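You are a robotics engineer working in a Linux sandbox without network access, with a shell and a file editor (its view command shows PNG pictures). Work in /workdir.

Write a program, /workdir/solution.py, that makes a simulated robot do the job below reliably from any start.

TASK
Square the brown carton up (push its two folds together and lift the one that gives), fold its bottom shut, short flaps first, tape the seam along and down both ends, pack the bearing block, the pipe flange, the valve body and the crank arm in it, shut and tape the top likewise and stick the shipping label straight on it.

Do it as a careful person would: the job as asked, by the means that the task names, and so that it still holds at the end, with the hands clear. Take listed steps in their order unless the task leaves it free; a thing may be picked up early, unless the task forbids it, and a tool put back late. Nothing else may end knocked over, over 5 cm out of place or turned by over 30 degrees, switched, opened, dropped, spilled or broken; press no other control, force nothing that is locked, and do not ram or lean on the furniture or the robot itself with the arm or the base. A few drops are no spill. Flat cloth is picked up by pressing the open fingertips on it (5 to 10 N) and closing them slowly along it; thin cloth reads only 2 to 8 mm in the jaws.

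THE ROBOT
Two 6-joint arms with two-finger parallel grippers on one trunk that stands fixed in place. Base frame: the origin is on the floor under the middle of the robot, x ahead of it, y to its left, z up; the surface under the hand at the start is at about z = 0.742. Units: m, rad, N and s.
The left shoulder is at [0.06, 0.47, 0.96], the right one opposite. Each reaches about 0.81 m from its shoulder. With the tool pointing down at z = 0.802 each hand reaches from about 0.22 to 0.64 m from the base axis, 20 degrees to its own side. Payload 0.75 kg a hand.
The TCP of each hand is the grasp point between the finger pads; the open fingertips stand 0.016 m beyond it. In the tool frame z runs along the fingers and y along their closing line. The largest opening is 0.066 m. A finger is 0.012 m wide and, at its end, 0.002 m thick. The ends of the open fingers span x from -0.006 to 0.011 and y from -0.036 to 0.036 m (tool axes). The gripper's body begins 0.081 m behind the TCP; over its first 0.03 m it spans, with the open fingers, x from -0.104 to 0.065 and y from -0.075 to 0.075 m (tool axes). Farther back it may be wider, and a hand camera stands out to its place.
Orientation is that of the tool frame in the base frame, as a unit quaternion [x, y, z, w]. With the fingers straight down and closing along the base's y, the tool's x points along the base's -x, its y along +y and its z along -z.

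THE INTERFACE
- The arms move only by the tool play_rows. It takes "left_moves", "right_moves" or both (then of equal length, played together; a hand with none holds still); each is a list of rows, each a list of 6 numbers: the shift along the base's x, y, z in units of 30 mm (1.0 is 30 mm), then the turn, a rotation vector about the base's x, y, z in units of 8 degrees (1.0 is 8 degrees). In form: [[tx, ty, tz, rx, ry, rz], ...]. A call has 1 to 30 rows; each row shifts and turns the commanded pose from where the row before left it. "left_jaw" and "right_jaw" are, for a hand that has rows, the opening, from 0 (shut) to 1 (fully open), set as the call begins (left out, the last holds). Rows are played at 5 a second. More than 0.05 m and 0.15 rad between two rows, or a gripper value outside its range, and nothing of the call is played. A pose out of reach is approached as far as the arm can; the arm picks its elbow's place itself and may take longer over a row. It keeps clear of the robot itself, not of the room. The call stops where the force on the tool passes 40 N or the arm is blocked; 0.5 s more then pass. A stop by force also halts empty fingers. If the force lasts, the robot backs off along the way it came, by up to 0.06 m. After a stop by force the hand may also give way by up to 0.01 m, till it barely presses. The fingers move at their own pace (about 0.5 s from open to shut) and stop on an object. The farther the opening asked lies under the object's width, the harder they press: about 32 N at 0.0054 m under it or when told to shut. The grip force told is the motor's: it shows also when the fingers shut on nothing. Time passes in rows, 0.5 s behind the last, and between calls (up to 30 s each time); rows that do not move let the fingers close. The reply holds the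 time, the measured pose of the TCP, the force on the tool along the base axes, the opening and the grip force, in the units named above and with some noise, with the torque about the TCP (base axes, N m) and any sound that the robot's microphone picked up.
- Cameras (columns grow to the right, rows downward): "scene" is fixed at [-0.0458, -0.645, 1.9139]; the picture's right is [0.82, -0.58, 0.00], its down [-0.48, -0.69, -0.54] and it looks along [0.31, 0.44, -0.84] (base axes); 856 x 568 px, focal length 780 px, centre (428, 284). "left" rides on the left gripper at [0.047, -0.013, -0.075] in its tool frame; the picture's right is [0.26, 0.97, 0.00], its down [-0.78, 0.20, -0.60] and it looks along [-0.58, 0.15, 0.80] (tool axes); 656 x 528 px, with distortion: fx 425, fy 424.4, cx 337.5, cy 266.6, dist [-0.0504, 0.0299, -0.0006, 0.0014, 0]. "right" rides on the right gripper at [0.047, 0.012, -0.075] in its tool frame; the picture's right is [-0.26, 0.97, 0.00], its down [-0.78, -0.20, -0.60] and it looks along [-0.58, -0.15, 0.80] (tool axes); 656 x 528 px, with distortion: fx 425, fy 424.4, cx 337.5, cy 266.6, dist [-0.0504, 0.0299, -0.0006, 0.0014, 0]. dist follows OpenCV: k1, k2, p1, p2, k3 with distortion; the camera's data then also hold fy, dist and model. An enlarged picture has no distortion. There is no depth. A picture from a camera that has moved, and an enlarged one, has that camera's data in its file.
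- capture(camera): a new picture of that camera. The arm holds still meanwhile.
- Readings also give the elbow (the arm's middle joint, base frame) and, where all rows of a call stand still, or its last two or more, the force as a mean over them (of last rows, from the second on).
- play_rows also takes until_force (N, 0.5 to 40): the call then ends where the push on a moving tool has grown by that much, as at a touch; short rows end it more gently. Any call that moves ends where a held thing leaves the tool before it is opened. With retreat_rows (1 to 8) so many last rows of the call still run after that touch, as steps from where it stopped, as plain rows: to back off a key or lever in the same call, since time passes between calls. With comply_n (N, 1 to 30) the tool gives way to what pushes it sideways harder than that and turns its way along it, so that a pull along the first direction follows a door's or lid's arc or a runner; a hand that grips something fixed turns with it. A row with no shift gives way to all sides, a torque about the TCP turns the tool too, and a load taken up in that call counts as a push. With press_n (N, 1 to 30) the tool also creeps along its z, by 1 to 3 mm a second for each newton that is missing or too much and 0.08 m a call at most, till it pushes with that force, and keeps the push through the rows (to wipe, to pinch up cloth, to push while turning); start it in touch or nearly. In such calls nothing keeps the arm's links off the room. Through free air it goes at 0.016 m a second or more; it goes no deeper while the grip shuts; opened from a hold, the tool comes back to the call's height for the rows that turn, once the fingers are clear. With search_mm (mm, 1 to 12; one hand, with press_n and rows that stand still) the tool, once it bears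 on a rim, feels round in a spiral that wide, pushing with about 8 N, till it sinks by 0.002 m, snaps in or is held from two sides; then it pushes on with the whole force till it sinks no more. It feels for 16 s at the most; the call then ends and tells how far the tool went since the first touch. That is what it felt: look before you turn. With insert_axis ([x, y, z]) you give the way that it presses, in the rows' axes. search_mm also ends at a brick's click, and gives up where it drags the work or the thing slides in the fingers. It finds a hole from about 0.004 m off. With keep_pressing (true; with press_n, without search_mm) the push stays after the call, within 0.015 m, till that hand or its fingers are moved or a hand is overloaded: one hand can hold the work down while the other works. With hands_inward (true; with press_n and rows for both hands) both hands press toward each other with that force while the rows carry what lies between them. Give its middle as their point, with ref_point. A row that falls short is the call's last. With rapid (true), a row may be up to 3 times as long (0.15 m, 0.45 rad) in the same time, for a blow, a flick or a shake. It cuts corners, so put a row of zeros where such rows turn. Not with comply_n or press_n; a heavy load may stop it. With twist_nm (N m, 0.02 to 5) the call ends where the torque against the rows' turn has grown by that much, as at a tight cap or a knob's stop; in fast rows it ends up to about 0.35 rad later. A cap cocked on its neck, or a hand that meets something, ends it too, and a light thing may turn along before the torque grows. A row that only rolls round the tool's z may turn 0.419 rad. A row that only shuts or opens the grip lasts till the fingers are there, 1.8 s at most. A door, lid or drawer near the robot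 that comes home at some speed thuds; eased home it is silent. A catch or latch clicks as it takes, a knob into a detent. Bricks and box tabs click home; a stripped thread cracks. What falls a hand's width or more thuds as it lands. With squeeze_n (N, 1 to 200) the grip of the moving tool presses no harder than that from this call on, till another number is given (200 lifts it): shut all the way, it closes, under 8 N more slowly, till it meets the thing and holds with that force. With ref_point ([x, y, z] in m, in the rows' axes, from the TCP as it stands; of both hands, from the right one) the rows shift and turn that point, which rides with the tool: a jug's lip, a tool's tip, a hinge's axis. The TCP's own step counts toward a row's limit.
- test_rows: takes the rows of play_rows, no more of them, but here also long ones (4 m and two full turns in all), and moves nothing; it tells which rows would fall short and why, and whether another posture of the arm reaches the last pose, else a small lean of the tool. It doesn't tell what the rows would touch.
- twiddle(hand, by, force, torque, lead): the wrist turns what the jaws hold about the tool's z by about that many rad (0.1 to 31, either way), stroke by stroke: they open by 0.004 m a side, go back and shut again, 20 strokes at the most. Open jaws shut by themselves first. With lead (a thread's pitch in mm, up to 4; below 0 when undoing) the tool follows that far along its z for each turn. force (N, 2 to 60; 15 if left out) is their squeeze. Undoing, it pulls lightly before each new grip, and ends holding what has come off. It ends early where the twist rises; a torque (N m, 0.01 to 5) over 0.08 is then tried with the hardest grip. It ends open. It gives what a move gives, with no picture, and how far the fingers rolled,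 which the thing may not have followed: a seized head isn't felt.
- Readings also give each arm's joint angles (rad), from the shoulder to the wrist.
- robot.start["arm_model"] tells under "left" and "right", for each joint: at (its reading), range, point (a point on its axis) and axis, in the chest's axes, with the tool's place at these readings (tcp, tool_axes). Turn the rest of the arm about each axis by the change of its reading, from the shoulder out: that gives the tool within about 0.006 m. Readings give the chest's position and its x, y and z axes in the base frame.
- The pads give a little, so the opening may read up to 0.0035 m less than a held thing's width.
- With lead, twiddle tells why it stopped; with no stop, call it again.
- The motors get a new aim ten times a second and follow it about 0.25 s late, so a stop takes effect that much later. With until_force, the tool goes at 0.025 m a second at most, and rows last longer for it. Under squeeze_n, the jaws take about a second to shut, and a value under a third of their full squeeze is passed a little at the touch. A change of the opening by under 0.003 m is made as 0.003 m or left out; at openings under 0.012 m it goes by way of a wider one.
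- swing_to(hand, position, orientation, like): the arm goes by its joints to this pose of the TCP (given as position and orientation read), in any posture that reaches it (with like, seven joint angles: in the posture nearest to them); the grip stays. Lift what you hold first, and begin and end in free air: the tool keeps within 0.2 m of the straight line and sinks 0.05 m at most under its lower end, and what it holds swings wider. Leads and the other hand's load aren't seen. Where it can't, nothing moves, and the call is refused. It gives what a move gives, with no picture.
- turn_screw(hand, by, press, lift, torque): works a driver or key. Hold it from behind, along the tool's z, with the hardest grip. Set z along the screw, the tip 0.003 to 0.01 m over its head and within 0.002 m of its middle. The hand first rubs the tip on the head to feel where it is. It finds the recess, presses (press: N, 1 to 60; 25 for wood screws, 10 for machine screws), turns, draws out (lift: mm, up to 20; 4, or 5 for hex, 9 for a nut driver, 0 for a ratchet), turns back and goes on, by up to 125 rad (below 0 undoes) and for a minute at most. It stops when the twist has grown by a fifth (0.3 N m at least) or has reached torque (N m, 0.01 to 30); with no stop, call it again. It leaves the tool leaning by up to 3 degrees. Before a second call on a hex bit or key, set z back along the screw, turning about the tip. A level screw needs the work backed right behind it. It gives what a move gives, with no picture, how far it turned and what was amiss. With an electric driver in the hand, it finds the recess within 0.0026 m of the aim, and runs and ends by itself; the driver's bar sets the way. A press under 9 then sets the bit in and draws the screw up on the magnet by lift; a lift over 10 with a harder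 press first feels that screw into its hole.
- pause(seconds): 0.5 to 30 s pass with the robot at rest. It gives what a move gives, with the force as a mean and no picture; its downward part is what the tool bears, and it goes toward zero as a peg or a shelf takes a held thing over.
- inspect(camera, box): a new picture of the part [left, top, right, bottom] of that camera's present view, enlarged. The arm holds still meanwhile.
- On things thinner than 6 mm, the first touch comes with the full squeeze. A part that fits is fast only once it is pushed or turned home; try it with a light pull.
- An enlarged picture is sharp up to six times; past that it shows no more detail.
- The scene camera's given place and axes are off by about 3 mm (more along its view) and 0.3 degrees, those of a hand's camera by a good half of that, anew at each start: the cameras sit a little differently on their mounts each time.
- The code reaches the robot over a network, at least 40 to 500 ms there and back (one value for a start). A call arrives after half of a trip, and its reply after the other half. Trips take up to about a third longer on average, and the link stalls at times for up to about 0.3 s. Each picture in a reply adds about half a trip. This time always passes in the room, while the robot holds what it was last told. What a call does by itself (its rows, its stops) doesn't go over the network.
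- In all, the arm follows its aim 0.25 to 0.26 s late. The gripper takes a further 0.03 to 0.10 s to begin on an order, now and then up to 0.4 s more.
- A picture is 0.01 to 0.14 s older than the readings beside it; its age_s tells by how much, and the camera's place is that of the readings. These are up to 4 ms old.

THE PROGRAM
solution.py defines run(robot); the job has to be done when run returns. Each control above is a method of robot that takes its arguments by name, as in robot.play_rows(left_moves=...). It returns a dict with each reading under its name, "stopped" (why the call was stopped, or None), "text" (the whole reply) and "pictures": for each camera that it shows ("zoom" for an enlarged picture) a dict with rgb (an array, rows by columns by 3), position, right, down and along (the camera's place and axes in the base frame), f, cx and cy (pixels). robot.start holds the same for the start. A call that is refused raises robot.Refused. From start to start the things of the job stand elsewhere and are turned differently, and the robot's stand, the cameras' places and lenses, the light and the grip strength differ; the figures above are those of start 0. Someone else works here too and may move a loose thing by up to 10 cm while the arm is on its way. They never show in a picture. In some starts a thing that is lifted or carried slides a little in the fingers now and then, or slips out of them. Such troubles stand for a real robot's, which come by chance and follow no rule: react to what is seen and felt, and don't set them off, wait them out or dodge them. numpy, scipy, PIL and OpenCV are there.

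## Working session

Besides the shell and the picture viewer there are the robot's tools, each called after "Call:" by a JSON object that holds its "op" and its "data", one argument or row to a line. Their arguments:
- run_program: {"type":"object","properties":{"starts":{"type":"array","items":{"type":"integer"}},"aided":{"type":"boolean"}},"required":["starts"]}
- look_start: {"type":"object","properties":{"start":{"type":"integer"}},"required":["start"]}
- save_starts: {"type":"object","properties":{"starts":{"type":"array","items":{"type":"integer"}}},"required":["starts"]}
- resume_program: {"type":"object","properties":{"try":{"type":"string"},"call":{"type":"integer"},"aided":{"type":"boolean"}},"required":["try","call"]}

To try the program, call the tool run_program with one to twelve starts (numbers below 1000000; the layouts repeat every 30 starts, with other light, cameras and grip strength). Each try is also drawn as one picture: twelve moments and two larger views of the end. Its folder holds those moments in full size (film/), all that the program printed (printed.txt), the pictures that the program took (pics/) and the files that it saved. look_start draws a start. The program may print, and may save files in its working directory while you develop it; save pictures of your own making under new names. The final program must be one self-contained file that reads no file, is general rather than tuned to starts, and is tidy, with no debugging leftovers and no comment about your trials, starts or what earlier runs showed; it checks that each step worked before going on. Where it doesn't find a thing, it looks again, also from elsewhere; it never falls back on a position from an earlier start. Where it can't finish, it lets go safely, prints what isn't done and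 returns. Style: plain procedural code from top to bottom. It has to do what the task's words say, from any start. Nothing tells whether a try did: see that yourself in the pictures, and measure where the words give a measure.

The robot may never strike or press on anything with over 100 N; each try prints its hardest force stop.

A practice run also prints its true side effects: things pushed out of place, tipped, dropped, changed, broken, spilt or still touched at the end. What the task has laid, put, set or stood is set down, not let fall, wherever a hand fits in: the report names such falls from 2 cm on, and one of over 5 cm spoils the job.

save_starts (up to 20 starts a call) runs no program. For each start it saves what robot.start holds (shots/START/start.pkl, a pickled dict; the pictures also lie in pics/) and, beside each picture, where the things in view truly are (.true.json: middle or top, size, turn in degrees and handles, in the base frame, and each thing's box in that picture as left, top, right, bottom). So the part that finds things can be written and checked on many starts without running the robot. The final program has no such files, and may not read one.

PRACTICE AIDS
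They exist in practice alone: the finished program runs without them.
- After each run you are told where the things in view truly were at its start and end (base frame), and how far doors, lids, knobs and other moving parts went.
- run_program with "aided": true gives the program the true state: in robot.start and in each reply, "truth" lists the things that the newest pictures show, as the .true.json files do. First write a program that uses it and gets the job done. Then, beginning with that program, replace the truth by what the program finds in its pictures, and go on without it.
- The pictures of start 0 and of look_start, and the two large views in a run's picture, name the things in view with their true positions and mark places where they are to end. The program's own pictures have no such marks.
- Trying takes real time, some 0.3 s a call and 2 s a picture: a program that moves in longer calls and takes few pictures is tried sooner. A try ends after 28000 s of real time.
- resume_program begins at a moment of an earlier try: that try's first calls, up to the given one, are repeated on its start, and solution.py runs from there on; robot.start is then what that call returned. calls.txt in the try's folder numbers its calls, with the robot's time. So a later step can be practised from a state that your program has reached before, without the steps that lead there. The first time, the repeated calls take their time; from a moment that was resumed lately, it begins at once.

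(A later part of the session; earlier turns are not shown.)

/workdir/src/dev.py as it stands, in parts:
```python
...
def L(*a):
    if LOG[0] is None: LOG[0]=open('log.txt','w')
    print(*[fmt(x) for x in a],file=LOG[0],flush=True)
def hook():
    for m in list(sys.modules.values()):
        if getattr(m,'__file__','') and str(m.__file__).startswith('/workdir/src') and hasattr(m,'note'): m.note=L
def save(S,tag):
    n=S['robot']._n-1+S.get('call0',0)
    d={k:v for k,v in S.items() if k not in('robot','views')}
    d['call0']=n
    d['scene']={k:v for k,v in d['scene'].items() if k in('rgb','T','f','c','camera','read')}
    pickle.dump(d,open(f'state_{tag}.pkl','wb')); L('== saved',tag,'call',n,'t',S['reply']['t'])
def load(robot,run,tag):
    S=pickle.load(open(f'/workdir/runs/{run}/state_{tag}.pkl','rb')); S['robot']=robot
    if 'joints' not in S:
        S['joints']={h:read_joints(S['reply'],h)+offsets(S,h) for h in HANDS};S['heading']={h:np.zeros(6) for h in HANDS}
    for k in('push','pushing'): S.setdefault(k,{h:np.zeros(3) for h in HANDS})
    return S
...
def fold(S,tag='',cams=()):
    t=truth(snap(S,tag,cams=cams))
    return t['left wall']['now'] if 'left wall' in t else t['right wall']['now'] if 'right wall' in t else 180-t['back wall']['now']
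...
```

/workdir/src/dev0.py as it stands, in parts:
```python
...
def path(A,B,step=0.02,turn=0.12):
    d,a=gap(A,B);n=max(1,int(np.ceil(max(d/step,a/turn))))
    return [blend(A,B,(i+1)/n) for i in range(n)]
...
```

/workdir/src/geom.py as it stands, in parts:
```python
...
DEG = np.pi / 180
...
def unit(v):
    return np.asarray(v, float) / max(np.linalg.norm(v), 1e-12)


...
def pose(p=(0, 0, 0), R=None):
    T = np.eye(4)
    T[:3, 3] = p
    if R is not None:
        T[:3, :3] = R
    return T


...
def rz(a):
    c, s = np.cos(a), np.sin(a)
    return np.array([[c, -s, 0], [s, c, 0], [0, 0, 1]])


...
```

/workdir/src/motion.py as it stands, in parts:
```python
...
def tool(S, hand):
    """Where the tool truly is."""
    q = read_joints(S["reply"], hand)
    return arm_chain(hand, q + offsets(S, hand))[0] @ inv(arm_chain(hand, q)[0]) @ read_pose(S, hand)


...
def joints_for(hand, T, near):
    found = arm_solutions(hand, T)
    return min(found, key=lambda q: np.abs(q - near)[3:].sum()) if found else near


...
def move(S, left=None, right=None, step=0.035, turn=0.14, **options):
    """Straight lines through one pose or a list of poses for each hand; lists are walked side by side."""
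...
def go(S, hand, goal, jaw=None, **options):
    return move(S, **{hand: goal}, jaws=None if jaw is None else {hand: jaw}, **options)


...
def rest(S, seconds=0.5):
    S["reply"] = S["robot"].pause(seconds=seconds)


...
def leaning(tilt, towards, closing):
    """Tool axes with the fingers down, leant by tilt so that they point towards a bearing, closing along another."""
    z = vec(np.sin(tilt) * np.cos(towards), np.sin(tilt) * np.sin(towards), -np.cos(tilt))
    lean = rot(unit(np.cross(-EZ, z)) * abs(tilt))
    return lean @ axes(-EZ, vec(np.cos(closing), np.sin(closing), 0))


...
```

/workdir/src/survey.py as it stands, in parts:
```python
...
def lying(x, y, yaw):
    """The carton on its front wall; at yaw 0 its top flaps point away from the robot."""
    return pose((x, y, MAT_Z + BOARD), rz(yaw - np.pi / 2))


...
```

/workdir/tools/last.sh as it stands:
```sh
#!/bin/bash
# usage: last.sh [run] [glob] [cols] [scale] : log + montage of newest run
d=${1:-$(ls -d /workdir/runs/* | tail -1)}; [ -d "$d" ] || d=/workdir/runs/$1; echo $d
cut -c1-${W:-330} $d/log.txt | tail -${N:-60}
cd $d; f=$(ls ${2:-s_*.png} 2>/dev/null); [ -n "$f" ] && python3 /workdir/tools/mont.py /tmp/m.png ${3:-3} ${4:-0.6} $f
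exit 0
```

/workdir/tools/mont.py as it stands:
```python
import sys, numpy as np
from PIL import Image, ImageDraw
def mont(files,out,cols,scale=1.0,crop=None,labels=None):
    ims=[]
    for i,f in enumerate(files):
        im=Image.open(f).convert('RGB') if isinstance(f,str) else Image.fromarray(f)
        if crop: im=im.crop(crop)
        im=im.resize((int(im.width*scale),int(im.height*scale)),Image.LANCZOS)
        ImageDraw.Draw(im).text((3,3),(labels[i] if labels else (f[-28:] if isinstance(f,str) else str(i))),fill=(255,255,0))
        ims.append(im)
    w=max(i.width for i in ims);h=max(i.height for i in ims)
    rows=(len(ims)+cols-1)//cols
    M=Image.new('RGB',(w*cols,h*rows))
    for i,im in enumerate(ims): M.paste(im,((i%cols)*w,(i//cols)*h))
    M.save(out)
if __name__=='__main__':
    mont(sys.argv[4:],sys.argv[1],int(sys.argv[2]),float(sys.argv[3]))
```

View /tmp/m.png

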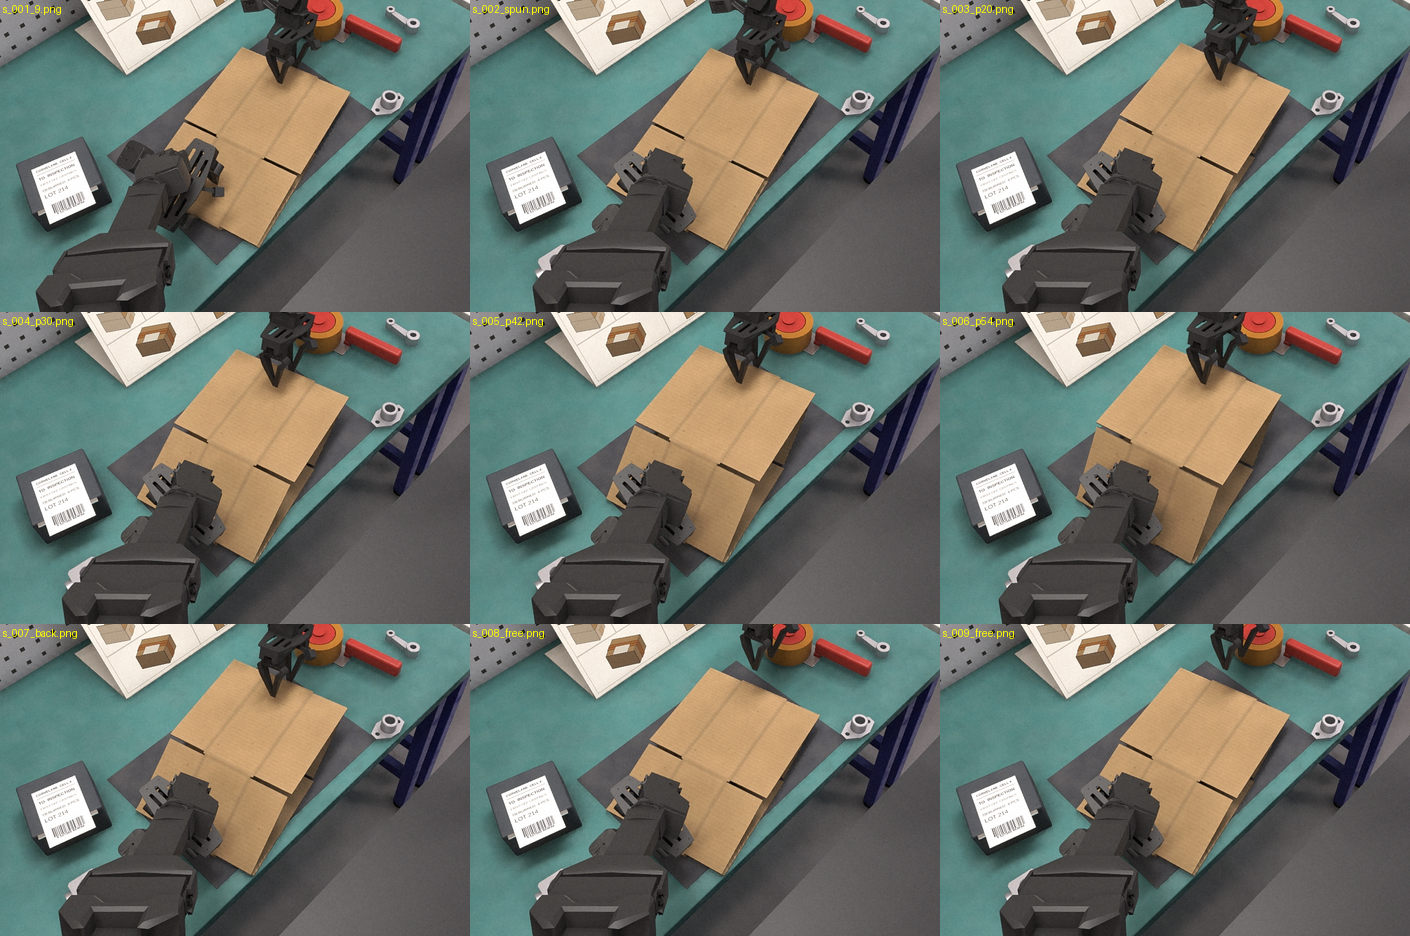

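View /workdir/start0/pics/000_scene.png

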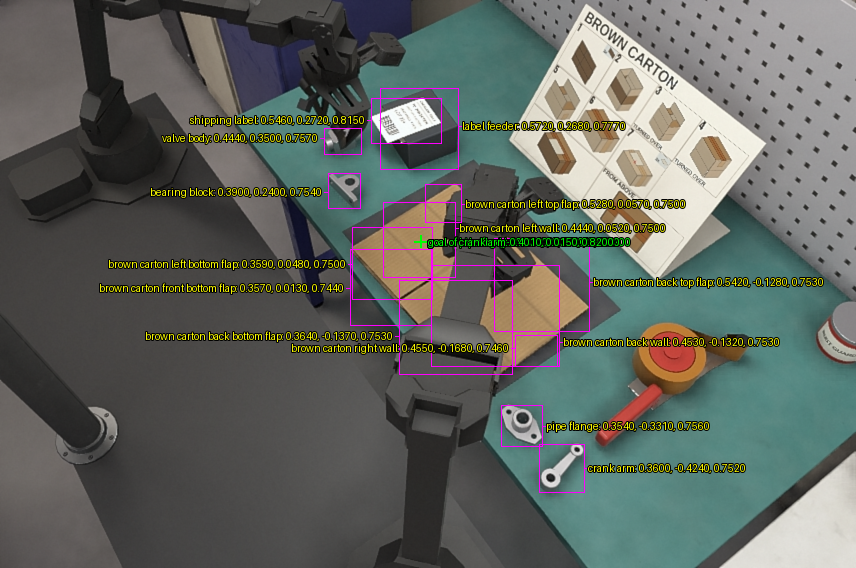

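```bash
cd /workdir; cat tools/plot.py | head -40; python3 - <<'E'
import pickle,numpy as np
Ls=pickle.load(open('tools/layouts.pkl','rb'))
print(type(Ls),len(Ls)); l=Ls[8]
for k,v in l.items(): print(k,{a:b for a,b in v.items() if a not in('name','box')})
E
for r in 019 020; do cut -c1-130 runs/${r}_start8/log.txt; done
```

```text
import numpy as np,cv2
COL={'r':(0,0,255),'b':(255,0,0),'g':(0,150,0),'k':(0,0,0),'m':(255,0,255),'c':(200,200,0)}
def panel(series,title='',xl=None,yl=None,w=230,h=170,lines=False):
    im=np.full((h,w,3),255,'u1')
    X=np.concatenate([s[0] for s in series]);Y=np.concatenate([s[1] for s in series])
    xl=xl or (X.min(),X.max()); yl=yl or (Y.min(),Y.max())
    fx=lambda x:int(np.clip((x-xl[0])/(xl[1]-xl[0]+1e-12)*(w-10)+5,0,w-1)); fy=lambda y:int(np.clip(h-5-(y-yl[0])/(yl[1]-yl[0]+1e-12)*(h-20),0,h-1))
    cv2.line(im,(fx(0),12),(fx(0),h),(200,200,200));cv2.line(im,(0,fy(0)),(w,fy(0)),(200,200,200))
    for x,y,c in series:
        pts=[(fx(a),fy(b)) for a,b in zip(x,y)]
        for p in pts: cv2.circle(im,p,2 if not lines else 1,COL[c],-1)
        if lines: cv2.polylines(im,[np.array(pts)],False,COL[c])
    cv2.putText(im,f'{title} y[{yl[0]:.2f},{yl[1]:.2f}]',(2,10),0,0.35,(0,0,0));cv2.rectangle(im,(0,0),(w-1,h-1),(0,0,0))
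    return im
<class 'dict'> 30
brown carton {'centre': [0.447, 0.015, 0.744], 'size': [0.22, 0.101, 0.004], 'yaw': -75.0, 'tilt': 0, 'foot_top_z': [0.742, 0.745]}
bearing block {'centre': [0.4, 0.297, 0.754], 'size': [0.084, 0.028, 0.041], 'yaw': 110.0, 'tilt': 92, 'foot_top_z': [0.739, 0.768]}
brown carton inside {'top': [0.404, 0.003, 0.82], 'size': [0.208, 0.138], 'yaw': -75.0}
pipe flange {'centre': [0.323, -0.298, 0.757], 'size': [0.076, 0.044, 0.032], 'yaw': 79.0, 'tilt': 2, 'foot_top_z': [0.74, 0.774]}
valve body {'centre': [0.474, 0.313, 0.757], 'size': [0.072, 0.036, 0.034], 'yaw': -98.0, 'tilt': 0, 'foot_top_z': [0.74, 0.774]}
crank arm {'centre': [0.445, -0.506, 0.752], 'size': [0.09, 0.029, 0.024], 'yaw': -4.0, 'tilt': 0, 'foot_top_z': [0.74, 0.764]}
shipping label {'centre': [0.586, 0.265, 0.815], 'size': [0.076, 0.114, 0.0], 'yaw': -107.0, 'tilt': 0, 'foot_top_z': [0.814, 0.816]}
brown carton back bottom flap {'centre': [0.4, -0.153, 0.753], 'handles': [[0.38, -0.195, 0.753]], 'moves': 'turns', 'axis': [0.26, -0.97, 0.0], 'pivot': [0.436, -0.143, 0.753], 'now': 0.0, 'shut_open': [90.0, 0.0]}
brown carton front bottom flap {'centre': [0.361, -0.008, 0.744], 'handles': [[0.323, 0.019, 0.744]], 'moves': 'turns', 'axis': [-0.26, 0.97, 0.0], 'pivot': [0.398, 0.002, 0.744], 'now': 0.0, 'shut_open': [90.0, 0.0]}
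brown carton left wall {'centre': [0.438, 0.049, 0.75], 'moves': 'turns', 'axis': [-0.97, -0.26, 0.0], 'pivot': [0.457, -0.024, 0.751], 'now': 2.0, 'shut_open': [90.0, 0.0]}
brown carton left bottom flap {'centre': [0.356, 0.027, 0.75], 'handles': [[0.333, -0.004, 0.751]], 'moves': 'turns', 'axis': [0.26, -0.97, 0.03], 'pivot': [0.393, 0.036, 0.75], 'now': 0.0, 'shut_open': [90.0, 0.0]}
brown carton back wall {'centre': [0.485, -0.13, 0.753], 'moves': 'turns', 'axis': [-0.97, -0.26, 0.0], 'pivot': [0.514, -0.237, 0.751], 'now': 178.0, 'shut_open': [90.0, 0.0]}
brown carton left top flap {'centre': [0.52, 0.07, 0.75], 'handles': [[0.549, 0.078, 0.75]], 'moves': 'turns', 'axis': [-0.26, 0.97, -0.03], 'pivot': [0.483, 0.061, 0.75], 'now': 0.0, 'shut_open': [90.0, 0.0]}
label feeder {'centre': [0.611, 0.258, 0.777], 'size': [0.12, 0.118, 0.075], 'yaw': -107.0, 'tilt': 0, 'foot_top_z': [0.74, 0.815]}
brown carton front top flap {'centre': [0.533, 0.037, 0.744], 'handles': [[0.561, 0.045, 0.744]], 'moves': 'turns', 'axis': [0.26, -0.97, 0.0], 'pivot': [0.496, 0.028, 0.744], 'now': 0.0, 'shut_open': [90.0, 0.0]}
brown carton back top flap {'centre': [0.571, -0.107, 0.753], 'handles': [[0.6, -0.1, 0.753]], 'moves': 'turns', 'axis': [-0.26, 0.97, 0.0], 'pivot': [0.534, -0.117, 0.753], 'now': 0.0, 'shut_open': [90.0, 0.0]}
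hover R [272.5, 0.8, 10.6] [1.0, -10.0, 2.0] L [-114.7, 1.9, 17.3] [-1.0, 0.0, -4.0]
down R [273.1, 0.1, 1.9] [1.0, -9.0, 11.0] L [-117.2, -0.5, 1.6] [-9.0, -3.0, 26.0]
at R [264.1, 0.2, 10.4] [1.0, -11.0, 1.0] L [-116.6, -0.2, 1.5] [-7.0, -4.0, 26.0]
touch R [260.3, 1.8, 11.6] [9.0, -14.0, 4.0] L [-116.6, -0.1, 1.4] [-8.0, -4.0, 26.0]
at R [260.5, -2.0, 6.4] [6.0, -13.0, 3.0] L [-116.2, 0.1, 1.4] [-8.0, -4.0, 25.0]
touch R [260.0, -1.3, 6.0] [12.0, -12.0, 3.0] L [-116.3, 0.2, 1.4] [-8.0, -3.0, 25.0]
at R [260.4, 1.4, 13.5] [6.0, 14.0, -5.0] L [-116.3, 0.4, 1.6] [-7.0, -3.0, 25.0]
touch R [260.2, 2.9, 12.7] [11.0, 11.0, -5.0] L [-116.4, 0.6, 1.5] [-9.0, -3.0, 25.0]
stopped stopped in row 3 (right hand): the arm was blocked (hand on something outside); the commanded pose is now the measured one
push R [259.8, 2.4, 12.8] [-0.0, 4.0, -0.0] L [-117.1, 1.1, 2.0] [0.0, 1.0, 3.0]
6 R [252.0, 3.5, 28.8] [18.0, 1.0, -5.0] L [-123.8, 7.9, 1.9] [-6.0, 1.0, 7.0]
p6 carton [0.452, 0.023, 0.751] -76.0 4 kw=178 lw=2
stopped stopped in row 1 (right hand): the arm was blocked (hand on something outside); the commanded pose is now the measured one
12 R [252.0, 3.3, 29.2] [0.0, 2.0, -0.0] L [-124.0, 8.0, 2.3] [1.0, 2.0, 2.0]
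p12 carton [0.453, 0.023, 0.751] -76.0 4 kw=178 lw=2
20 R [242.2, 4.9, 63.9] [19.0, 2.0, -3.0] L [-129.7, 12.6, 2.1] [-5.0, 1.0, 7.0]
p20 carton [0.454, 0.03, 0.761] -76.0 9 kw=178 lw=2
30 R [237.4, 5.1, 84.9] [19.0, -2.0, -3.0] L [-130.9, 13.0, 2.0] [-6.0, 1.0, 8.0]
p30 carton [0.454, 0.032, 0.767] -76.0 12 kw=178 lw=2
45 R [225.8, 9.6, 117.7] [19.0, -4.0, 1.0] L [-132.4, 14.2, 1.9] [-7.0, 0.0, 6.0]
p45 carton [0.456, 0.037, 0.78] -75.0 19 kw=178 lw=2
60 R [143.8, -9.8, 139.9] [6.0, -11.0, -1.0] L [-129.1, 13.7, 3.2] [-4.0, -1.0, 3.0]
p60 carton [0.454, 0.046, 0.806] -75.0 35 kw=178 lw=2
78 R [130.0, 1.7, 158.0] [13.0, -9.0, 7.0] L [-129.6, 14.1, 2.8] [-5.0, -0.0, 4.0]
p78 carton [0.456, 0.051, 0.811] -73.0 38 kw=178 lw=2
== saved 78 call 76 t 88.1
left off carton [0.426, 0.117, 0.797] -74.0 31 kw=178 lw=2
90 R [81.2, -10.8, 149.9] [9.0, -17.0, -3.0] L [-237.2, 4.6, 163.5] [5.0, 4.0, -2.0]
p90 carton [0.417, 0.152, 0.79] -74.0 26 kw=178 lw=2
100 R [60.5, -9.3, 149.2] [11.0, -18.0, -2.0] L [-237.4, 4.6, 163.6] [4.0, 3.0, -1.0]
p100 carton [0.414, 0.173, 0.79] -74.0 26 kw=178 lw=2
110 R [35.6, -9.7, 143.2] [12.0, -18.0, -3.0] L [-237.6, 4.6, 163.6] [4.0, 4.0, -2.0]
p110 carton [0.41, 0.199, 0.789] -75.0 25 kw=178 lw=2
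== saved 110 call 85 t 98.8
back carton [0.412, 0.189, 0.744] -75.0 0 kw=178 lw=2
free carton [0.412, 0.189, 0.744] -75.0 0 kw=178 lw=2
free carton [0.412, 0.189, 0.744] -75.0 0 kw=178 lw=2
free carton [0.412, 0.189, 0.744] -75.0 0 kw=178 lw=2
== saved free call 93 t 148.6cut: runs/020_start8/log.txt: No such file or directory
```

```bash
cd /workdir; python3 - <<'E'
import pickle,numpy as np,sys
sys.path.insert(0,'src')
from geom import *
Ls=pickle.load(open('tools/layouts.pkl','rb'))
import cv2
tiles=[]
for s in range(30):
    l=Ls[s]
    im=np.full((250,330,3),255,'u1')
    P=lambda p:(int(150-p[1]*280),int(245-(p[0]-0.12)*320*280/320))
    def rect(c,size,yaw,col):
        R=rz(yaw*DEG)[:2,:2];pts=[np.array(c[:2])+R@(np.array(size[:2])*[a,b]/2) for a,b in((1,1),(1,-1),(-1,-1),(-1,1))]
        cv2.polylines(im,[np.array([P(p) for p in pts])],True,col,1,cv2.LINE_AA)
    c=l.get('brown carton')
    if c:
        U=rz(c['yaw']*DEG)[:,0]
        rect(np.array(c['centre'])+0.075*U,(0.37,0.254),c['yaw'],(0,100,200));rect(np.array(c['centre'])+0.075*U,(0.37,0.10),c['yaw'],(0,100,200))
    for k,col in(('label feeder',(0,0,0)),('shipping label',(200,0,200)),('bearing block',(255,0,0)),('valve body',(255,0,0)),('pipe flange',(255,0,0)),('crank arm',(255,0,0))):
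        if k in l: rect(l[k]['centre'],l[k]['size'],l[k]['yaw'],col)
    for k in l:
        if 'gun' in k or 'dispenser' in k: rect(l[k]['centre'],l[k]['size'],l[k]['yaw'],(0,0,255))
    for y in(.47,-.47): cv2.circle(im,P((0.13,y)),3,(0,0,0),-1)
    cv2.putText(im,str(s),(3,14),0,0.5,(0,0,0));cv2.rectangle(im,(0,50),(329,249),(180,180,180))
    im[:50]=255;cv2.putText(im,str(s),(3,64),0,0.5,(0,0,0))
    tiles.append(im[50:])
cv2.imwrite('/tmp/m.png',np.vstack([np.hstack(tiles[i*5:i*5+5]) for i in range(6)]))
print(set(k for l in Ls.values() for k in l if 'carton' not in k))
E
```

```text
{'leaflet', 'label feeder', 'pipe flange', 'red tape gun', 'bearing block', 'valve body', 'shipping label', 'crank arm'}
```

View /tmp/m.png

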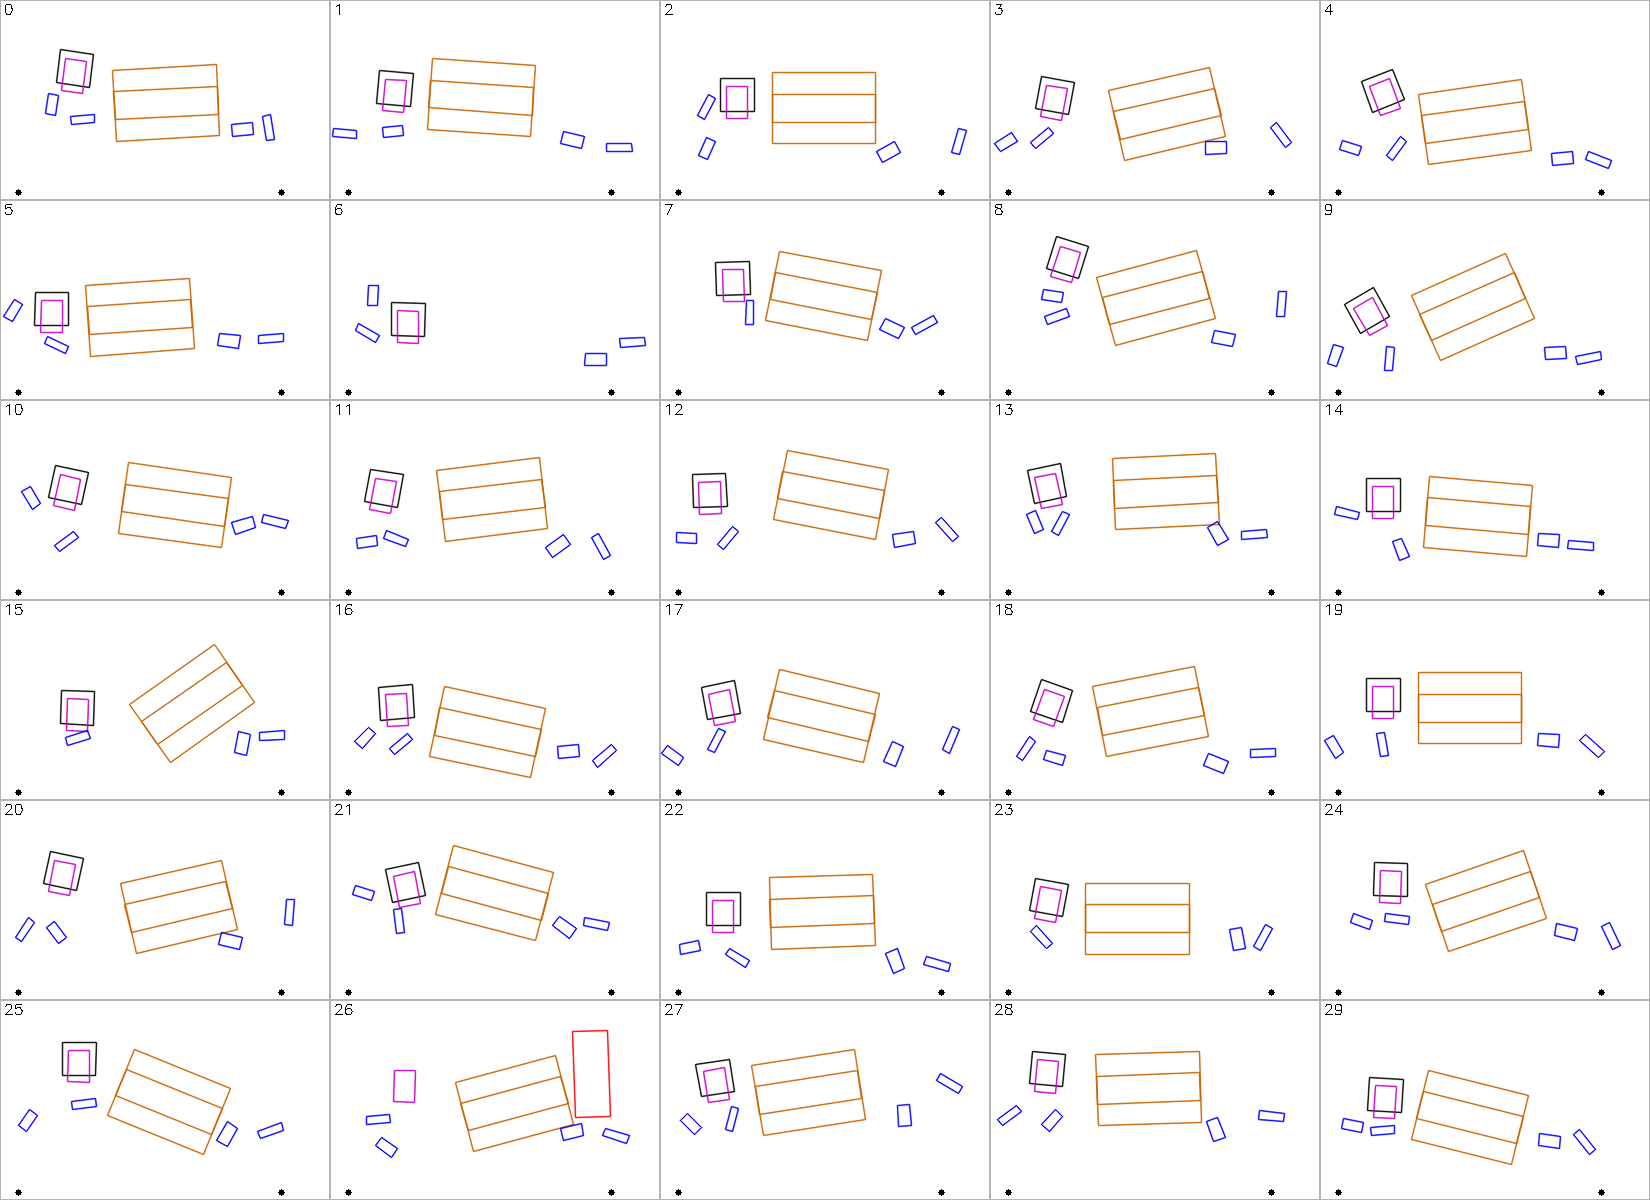

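```bash
cd /workdir; ls shots/0 shots/0/pics 2>/dev/null | head -20; python3 - <<'E'
import pickle,numpy as np,cv2,sys
sys.path.insert(0,'src')
from geom import *
ims=[]
sc=[]
for s in range(30):
    d=pickle.load(open(f'shots/{s}/start.pkl','rb'));p=d['pictures']['scene']
    R=np.column_stack([p['right'],p['down'],p['along']]);q=(np.array([0,0,0.9])-p['position'])@R
    uv=q[:2]/q[2]*p['f']+[p['cx'],p['cy']]
    sc.append((min(uv[0],856-uv[0],uv[1],568-uv[1]),s,np.round(p['position'],2)))
sc.sort(key=lambda a:-a[0]);print(sc[:6])
for _,s,_ in sc[:4]:
    d=pickle.load(open(f'shots/{s}/start.pkl','rb'));p=d['pictures']['scene'];im=p['rgb'][...,::-1].copy()
    R=np.column_stack([p['right'],p['down'],p['along']])
    for pt,c in(((0,0,0.96),(0,0,255)),((0,0,0),(255,0,0)),((0.06,0.47,0.96),(0,255,0)),((0.06,-0.47,0.96),(0,255,0))):
        q=(np.array(pt)-p['position'])@R;uv=q[:2]/q[2]*p['f']+[p['cx'],p['cy']];cv2.circle(im,tuple(uv.astype(int).tolist()),4,c,-1)
    ims.append(cv2.resize(im,None,fx=0.8,fy=0.8,interpolation=cv2.INTER_AREA))
cv2.imwrite('/tmp/m.png',np.vstack([np.hstack(ims[:2]),np.hstack(ims[2:])]))
E
```

```text
shots/0:
pics
start.pkl

shots/0/pics:
000_left.json
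000_left.png
000_left.true.json
000_right.json
000_right.png
000_right.true.json
000_scene.json
000_scene.png
000_scene.true.json
[(np.float64(282.5389574759004), 22, array([-0.26,  1.34,  1.83])), (np.float64(262.33046858409995), 17, array([-0.37,  0.9 ,  2.26])), (np.float64(247.23068999494998), 2, array([ 0.2 , -0.66,  1.73])), (np.float64(241.494321267918), 23, array([ 0.2 , -0.65,  1.62])), (np.float64(230.13401194715198), 5, array([-0.18,  0.85,  2.33])), (np.float64(229.1186366005463), 9, array([ 0.03, -0.67,  2.01]))]
```

View /tmp/m.png

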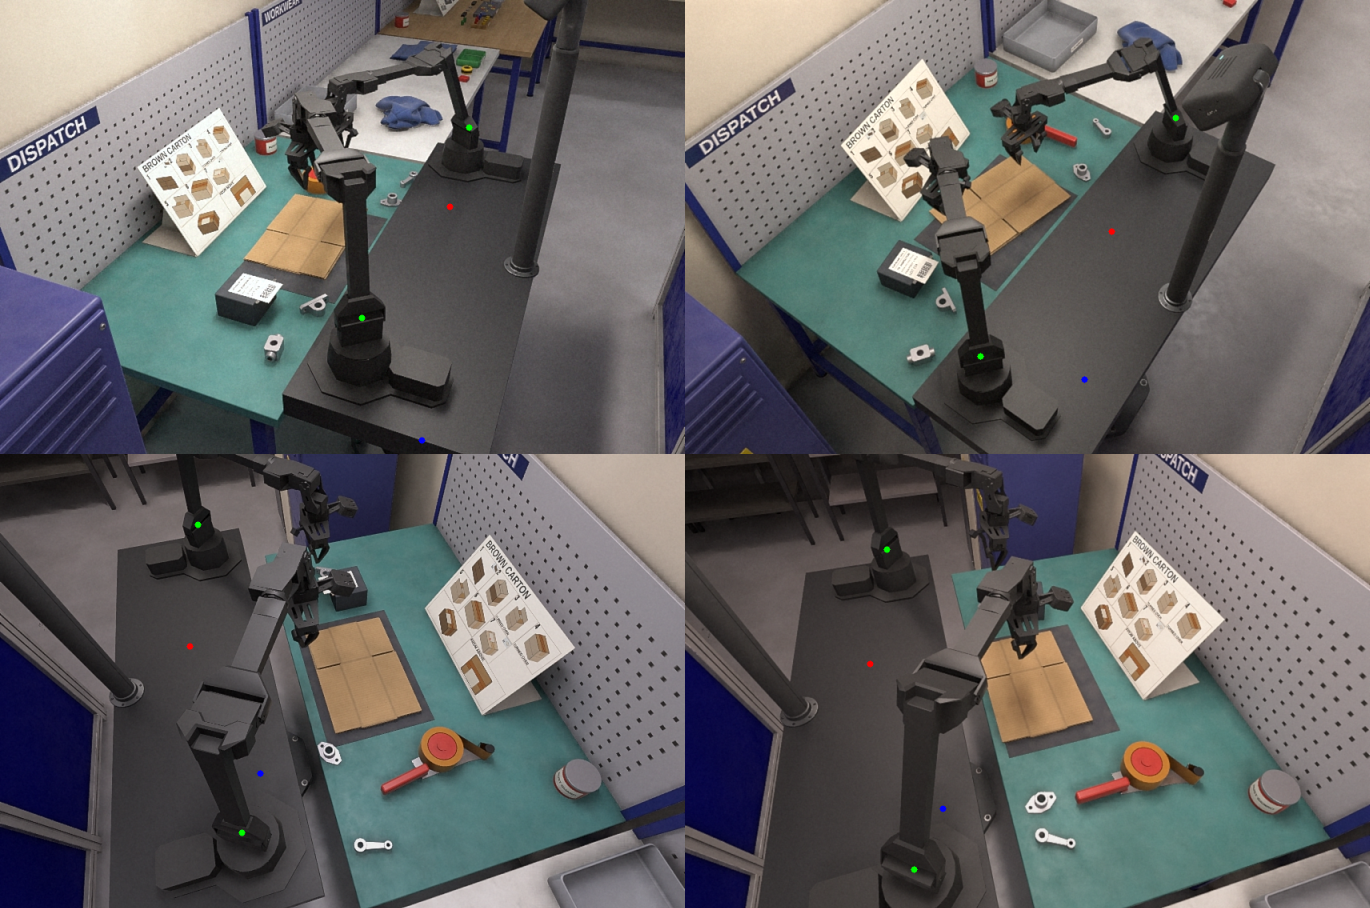

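```bash
cd /workdir
cat > solution.py <<'E'
import sys; sys.path.insert(0,'/workdir/src')
from survey import *
from dev import *
hook()
def run(robot):
    S=load(robot,'021_start8','9')
    x=S['flat'];C=lying(*x)@pose((0,0,-BOARD));yaw=x[2];U,V=C[:3,0],C[:3,1]
    RR=leaning(20*DEG,yaw+np.pi/2,yaw+np.pi/2)
    EL=vec(0.004,0.033,0.016);ER=vec(0.004,-0.033,0.016)
    def PL(u,z,spin=0,out=0):
        RL=rot(-V*out*DEG)@rz(spin*DEG)@leaning(18*DEG,yaw-np.pi/2,yaw+np.pi/2)
        return pose(at(C,(u,0,z))-RL@EL,RL)
    def PR(u,z): return pose(at(C,(u,0,z))-RR@ER,RR)
    def right(): return at(inv(C),at(tool(S,'right'),ER))
    def left(): return at(inv(C),at(tool(S,'left'),EL))
    def sh(tag):
        r=S['reply'];L(tag,'R',(right()*1000).round(1),(r['right_contact_force']@C[:3,:3]).round(0),'L',(left()*1000).round(1),(r['left_contact_force']@C[:3,:3]).round(0))
    A=left()[0]
    def corner(a,phi): return a+0.22+0.15*np.cos(phi*DEG), 0.005+0.15*np.sin(phi*DEG)
    def squeeze(phi,F):
        r=vec(np.cos(phi*DEG),0,np.sin(phi*DEG));d=unit(r*0.15+vec(0.22,0,0))
        S['push']['right']=-F*C[:3,:3]@unit(r+d); return C[:3,:3]@d*F
    S['push']['left']=-8*EZ+0.6*squeeze(14,10)
    move(S,PL(A,0),PR(*corner(A,14)),step=0.004);sh(14);fold(S,'14')
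    move(S,[PL(A,0,s) for s in (30,60,90)],turn=0.1);sh('spun');fold(S,'spun')
    A=left()[0]+0.004
    S['push']['left']=-5*EZ+0.6*squeeze(45,5)
    move(S,PL(A-0.004,0,90),[PR(*corner(A,p)) for p in (22,30,38,45)],step=0.006);sh(45);fold(S,'45')
    S['push']['left']=squeeze(50,5)
    move(S,PL(A,0.010,90),PR(*corner(A,50)),step=0.004);sh(50);fold(S,'50')
    S['push']['left']=squeeze(78,4)
    ph=(57,64,71,78)
    move(S,[PL(A+0.11*(p-50)/28,0.012,90,(p-50)*1.1) for p in ph],[PR(*corner(A+0.11*(p-50)/28,p)) for p in ph],step=0.008);sh(78);fold(S,'78')
    save(S,'78')
    A=left()[0]+0.003
    def radial(phi,P,T):
        S['push']['right']=C[:3,:3]@vec(-P*np.cos(phi*DEG)-T*np.sin(phi*DEG),0,-P*np.sin(phi*DEG)+T*np.cos(phi*DEG))
    radial(80,4,1);S['push']['left']=0*U
    go(S,'right',PR(*corner(A,80)));sh(80)
    go(S,'left',[PL(A-0.04,0.08,90,30),PL(A-0.15,0.2,90,10)]);sh('off');fold(S,'off')
    for p in (95,110,125):
        radial(p,4,1)
        go(S,'right',[PR(*corner(A,q)) for q in (p-10,p-5,p)],step=0.008);sh(p);fold(S,'p%d'%p)
    save(S,'125')
    radial(100,0,0)
    go(S,'right',[PR(*corner(A,q)) for q in (115,105,95,85)],step=0.008);fold(S,'back')
    go(S,'right',PR(A+0.3,0.2));fold(S,'free');rest(S,10);fold(S,'free')
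    save(S,'free')
E
```

```text
(no output)
```

Call:
{"op": "resume_program", "data": {
  "try": "021_start8",
  "call": 56,
  "aided": true
}}

```text
start 8: the program ran to its end; ended at 110 s after 25 calls; force stops 1, the hardest at 40 N; side effects: none; picture: runs/022_start8/film.png
truly, at the start (base frame, m): brown carton middle [0.447, 0.015, 0.744], turned -75.0 degrees; bearing block middle [0.4, 0.297, 0.754], turned 110.0 degrees; brown carton inside top [0.404, 0.003, 0.82], turned -75.0 degrees; pipe flange middle [0.323, -0.298, 0.757], turned 79.0 degrees; valve body middle [0.474, 0.313, 0.757], turned -98.0 degrees; crank arm middle [0.445, -0.506, 0.752], turned -4.0 degrees; shipping label middle [0.586, 0.265, 0.815], turned -107.0 degrees; brown carton back bottom flap middle [0.4, -0.153, 0.753], turned to 0.0 degrees (shut 90.0, open 0.0); brown carton front bottom flap middle [0.361, -0.008, 0.744], turned to 0.0 degrees (shut 90.0, open 0.0); brown carton left wall middle [0.438, 0.049, 0.75], turned to 2.0 degrees (shut 90.0, open 0.0); brown carton left bottom flap middle [0.356, 0.027, 0.75], turned to 0.0 degrees (shut 90.0, open 0.0); brown carton back wall middle [0.485, -0.13, 0.753], turned to 178.0 degrees (shut 90.0, open 0.0); brown carton left top flap middle [0.52, 0.07, 0.75], turned to 0.0 degrees (shut 90.0, open 0.0); label feeder middle [0.611, 0.258, 0.777], turned -107.0 degrees; brown carton front top flap middle [0.533, 0.037, 0.744], turned to 0.0 degrees (shut 90.0, open 0.0); brown carton back top flap middle [0.571, -0.107, 0.753], turned to 0.0 degrees (shut 90.0, open 0.0)
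truly, at the end (base frame, m): brown carton middle [0.459, -0.011, 0.744], turned -77.0 degrees; bearing block middle [0.4, 0.297, 0.754], turned 110.0 degrees; brown carton inside top [0.416, -0.021, 0.82], turned -77.0 degrees; pipe flange middle [0.323, -0.298, 0.757], turned 79.0 degrees; valve body middle [0.474, 0.313, 0.757], turned -98.0 degrees; crank arm middle [0.445, -0.506, 0.752], turned -4.0 degrees; shipping label middle [0.586, 0.265, 0.815], turned -107.0 degrees; brown carton back wall middle [0.49, -0.14, 0.817], turned to 152.5 degrees (shut 90.0, open 0.0); brown carton right wall middle [0.5, -0.184, 0.779], turned to 27.5 degrees (shut 90.0, open 0.0); brown carton back top flap middle [0.576, -0.12, 0.817], turned to 0.0 degrees (shut 90.0, open 0.0); brown carton back bottom flap middle [0.403, -0.161, 0.817], turned to 0.0 degrees (shut 90.0, open 0.0); brown carton right top flap middle [0.583, -0.164, 0.779], turned to -0.0 degrees (shut 90.0, open 0.0); brown carton right bottom flap middle [0.417, -0.203, 0.779], turned to -0.0 degrees (shut 90.0, open 0.0); brown carton left wall middle [0.449, 0.032, 0.782], turned to 27.5 degrees (shut 90.0, open 0.0); red tape gun middle [0.541, -0.382, 0.769], turned 8.0 degrees; brown carton left top flap middle [0.532, 0.052, 0.782], turned to 0.1 degrees (shut 90.0, open 0.0)
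truly, parts that move: brown carton back bottom flap turns from 90 (shut) to 0 (open) degrees: 0 at the start, 0 to 0 on the way, 0 at the end; brown carton front bottom flap turns from 90 (shut) to 0 (open) degrees: 0 at the start, 0 to 0.2 on the way, 0.1 at the end; brown carton left wall turns from 90 (shut) to 0 (open) degrees: 2 at the start, 2 to 85.2 on the way, 27.5 at the end; brown carton left bottom flap turns from 90 (shut) to 0 (open) degrees: 0 at the start, 0 to 0.1 on the way, 0.1 at the end; brown carton back wall turns from 90 (shut) to 0 (open) degrees: 178 at the start, 94.8 to 178 on the way, 152.5 at the end; brown carton left top flap turns from 90 (shut) to 0 (open) degrees: 0 at the start, 0 to 0.1 on the way, 0.1 at the end; brown carton front top flap turns from 90 (shut) to 0 (open) degrees: 0 at the start, -0.1 to 0 on the way, -0.1 at the end; brown carton back top flap turns from 90 (shut) to 0 (open) degrees: 0 at the start, 0 to 0 on the way, 0 at the end
```

```bash
cd /workdir; W=170 tools/last.sh "" 's_*' 4 0.42
```

```text
/workdir/runs/022_start8
14 R [245.2, 1.0, 38.3] [15.0, -1.0, -5.0] L [-119.5, -2.4, -0.1] [-3.0, 1.0, 6.0]
14 carton [0.444, 0.025, 0.744] -75.0 0 kw=168.2 lw=11.9
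stopped stopped in row 18 (left hand): the force on the tool passed its limit at 40 N (the readings are from after the stop); the commanded pose is now the measured one
spun R [246.8, 3.1, 40.3] [1.0, -1.0, 0.0] L [-126.2, -4.4, 0.6] [5.0, 2.0, 2.0]
spun carton [0.446, 0.026, 0.75] -75.0 3 kw=175.1 lw=4.9
45 R [207.5, 2.6, 110.0] [9.0, -4.0, -0.0] L [-126.7, -4.7, -0.0] [-3.0, -1.0, 7.0]
45 carton [0.447, 0.024, 0.744] -75.0 0 kw=135.3 lw=44.8
50 R [199.5, 4.4, 120.9] [9.0, -2.0, 2.0] L [-123.1, -1.8, 5.4] [-13.0, -2.0, -6.0]
50 carton [0.45, 0.021, 0.747] -75.0 2 kw=127.7 lw=52.3
78 R [234.3, 1.5, 153.5] [1.0, 7.0, 4.0] L [-12.2, -1.5, 8.1] [-15.0, -3.0, 4.0]
78 carton [0.477, -0.084, 0.75] -76.0 3 kw=95.2 lw=84.8
== saved 78 call 66 t 84.0
80 R [234.3, 1.4, 153.7] [3.0, -4.0, 2.0] L [-10.8, -1.7, 8.3] [-13.0, -2.0, 3.0]
off R [226.2, -0.4, 153.9] [1.0, -5.0, -0.0] L [-155.7, 1.1, 197.1] [-0.0, -2.0, -4.0]
off carton [0.459, -0.011, 0.744] -77.0 0 kw=152.5 lw=27.5
95 R [193.5, -2.2, 142.8] [4.0, -13.0, -1.0] L [-156.2, 1.1, 198.2] [0.0, -2.0, -6.0]
p95 carton [0.459, -0.011, 0.744] -77.0 0 kw=152.5 lw=27.5
110 R [161.3, -2.1, 134.7] [5.0, -15.0, -1.0] L [-155.9, 1.7, 199.3] [-0.0, -1.0, -5.0]
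p110 carton [0.459, -0.011, 0.744] -77.0 0 kw=152.5 lw=27.5
125 R [134.0, 1.6, 114.6] [6.0, -16.0, -1.0] L [-155.8, 1.8, 199.7] [0.0, -1.0, -3.0]
p125 carton [0.459, -0.011, 0.744] -77.0 0 kw=152.5 lw=27.5
== saved 125 call 75 t 93.3
back carton [0.459, -0.011, 0.744] -77.0 0 kw=152.5 lw=27.5
free carton [0.459, -0.011, 0.744] -77.0 0 kw=152.5 lw=27.5
free carton [0.459, -0.011, 0.744] -77.0 0 kw=152.5 lw=27.5
== saved free call 81 t 109.5
```

View /tmp/m.png

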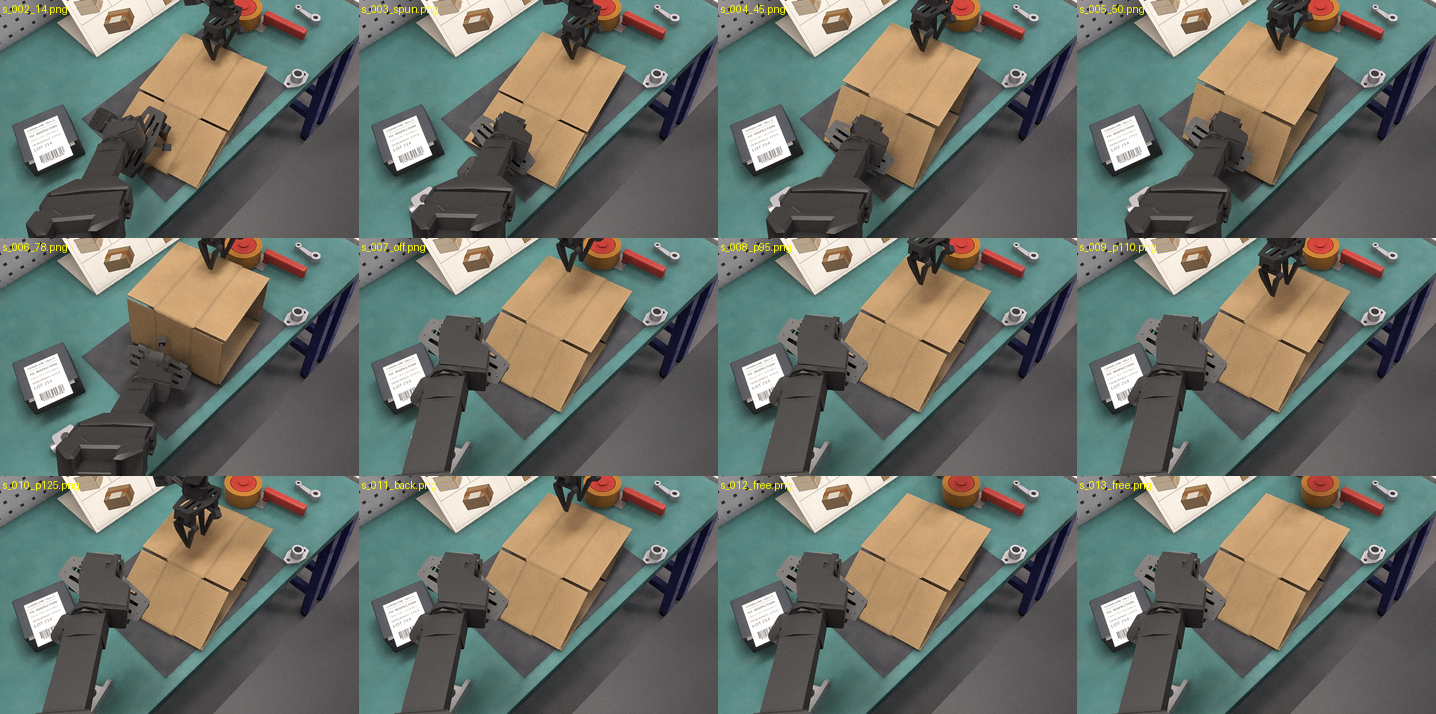

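```bash
cd /workdir; cat > tools/sq.py <<'E'
from survey import *
from dev import *
hook()
def setup(S):
    global C,yaw,U,V,EL,ER,SS
    SS=S;x=S['flat'];C=lying(*x)@pose((0,0,-BOARD));yaw=x[2];U,V=C[:3,0],C[:3,1]
    EL=vec(0.004,0.033,0.016);ER=vec(0.004,-0.033,0.016)
    return C,U,V
def PL(u,z,spin=0,out=0):
    RL=rot(-V*out*DEG)@rz(spin*DEG)@leaning(18*DEG,yaw-np.pi/2,yaw+np.pi/2)
    return pose(at(C,(u,0,z))-RL@EL,RL)
def PR(u,z,t=20):
    RR=leaning(t*DEG,yaw+np.pi/2,yaw+np.pi/2);return pose(at(C,(u,0,z))-RR@ER,RR)
def right(): return at(inv(C),at(tool(SS,'right'),ER))
def left(): return at(inv(C),at(tool(SS,'left'),EL))
def sh(tag):
    r=SS['reply'];L(tag,'R',(right()*1000).round(1),(r['right_contact_force']@C[:3,:3]).round(0),'L',(left()*1000).round(1),(r['left_contact_force']@C[:3,:3]).round(0))
def corner(a,phi): return a+0.22+0.15*np.cos(phi*DEG), 0.005+0.15*np.sin(phi*DEG)
def radial(phi,P,T):
    SS['push']['right']=C[:3,:3]@vec(-P*np.cos(phi*DEG)-T*np.sin(phi*DEG),0,-P*np.sin(phi*DEG)+T*np.cos(phi*DEG))
E
cat > solution.py <<'E'
import sys; sys.path[:0]=['/workdir/src','/workdir/tools']
from sq import *
def run(robot):
    S=load(robot,'022_start8','78');C,U,V=setup(S)
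    for s in (0,30,60,75,90): L(s,joints_for('left',PL(-0.12,0,s),S['joints']['left'])/DEG)
    r=right();A=r[0]-0.22-0.005
    radial(88,0,3)
    go(S,'right',PR(r[0],0.147,9),turn=0.05);sh('level');fold(S,'level')
    radial(88,9,2)
    go(S,'right',PR(r[0],0.145,9));sh('press');fold(S,'press')
    S['push']['left']=0*U;a=left()[0]
    go(S,'left',[PL(a-0.04,0.08,90,30),PL(a-0.15,0.2,90,10)]);sh('off')
    if fold(S,'off')<70: return
    def P(q): 
        u,z=corner(A+0.005,q);return PR(u,z-0.009,9)
    save(S,'90')
    last=88
    for p in (105,120,135,150):
        radial(p,8,2)
        go(S,'right',[P(q) for q in np.linspace(last,p,4)[1:]],step=0.008);sh(p);fold(S,'p%d'%p);last=p
    save(S,'150')
    for p in (120,100,80,60):
        radial(p,3,0)
        go(S,'right',[P(q) for q in np.linspace(last,p,4)[1:]],step=0.008);sh(p);fold(S,'b%d'%p);last=p
    radial(p,0,0)
    go(S,'right',PR(A+0.33,0.2));fold(S,'free');rest(S,10);fold(S,'free')
    save(S,'free')
E
```

```text
(no output)
```

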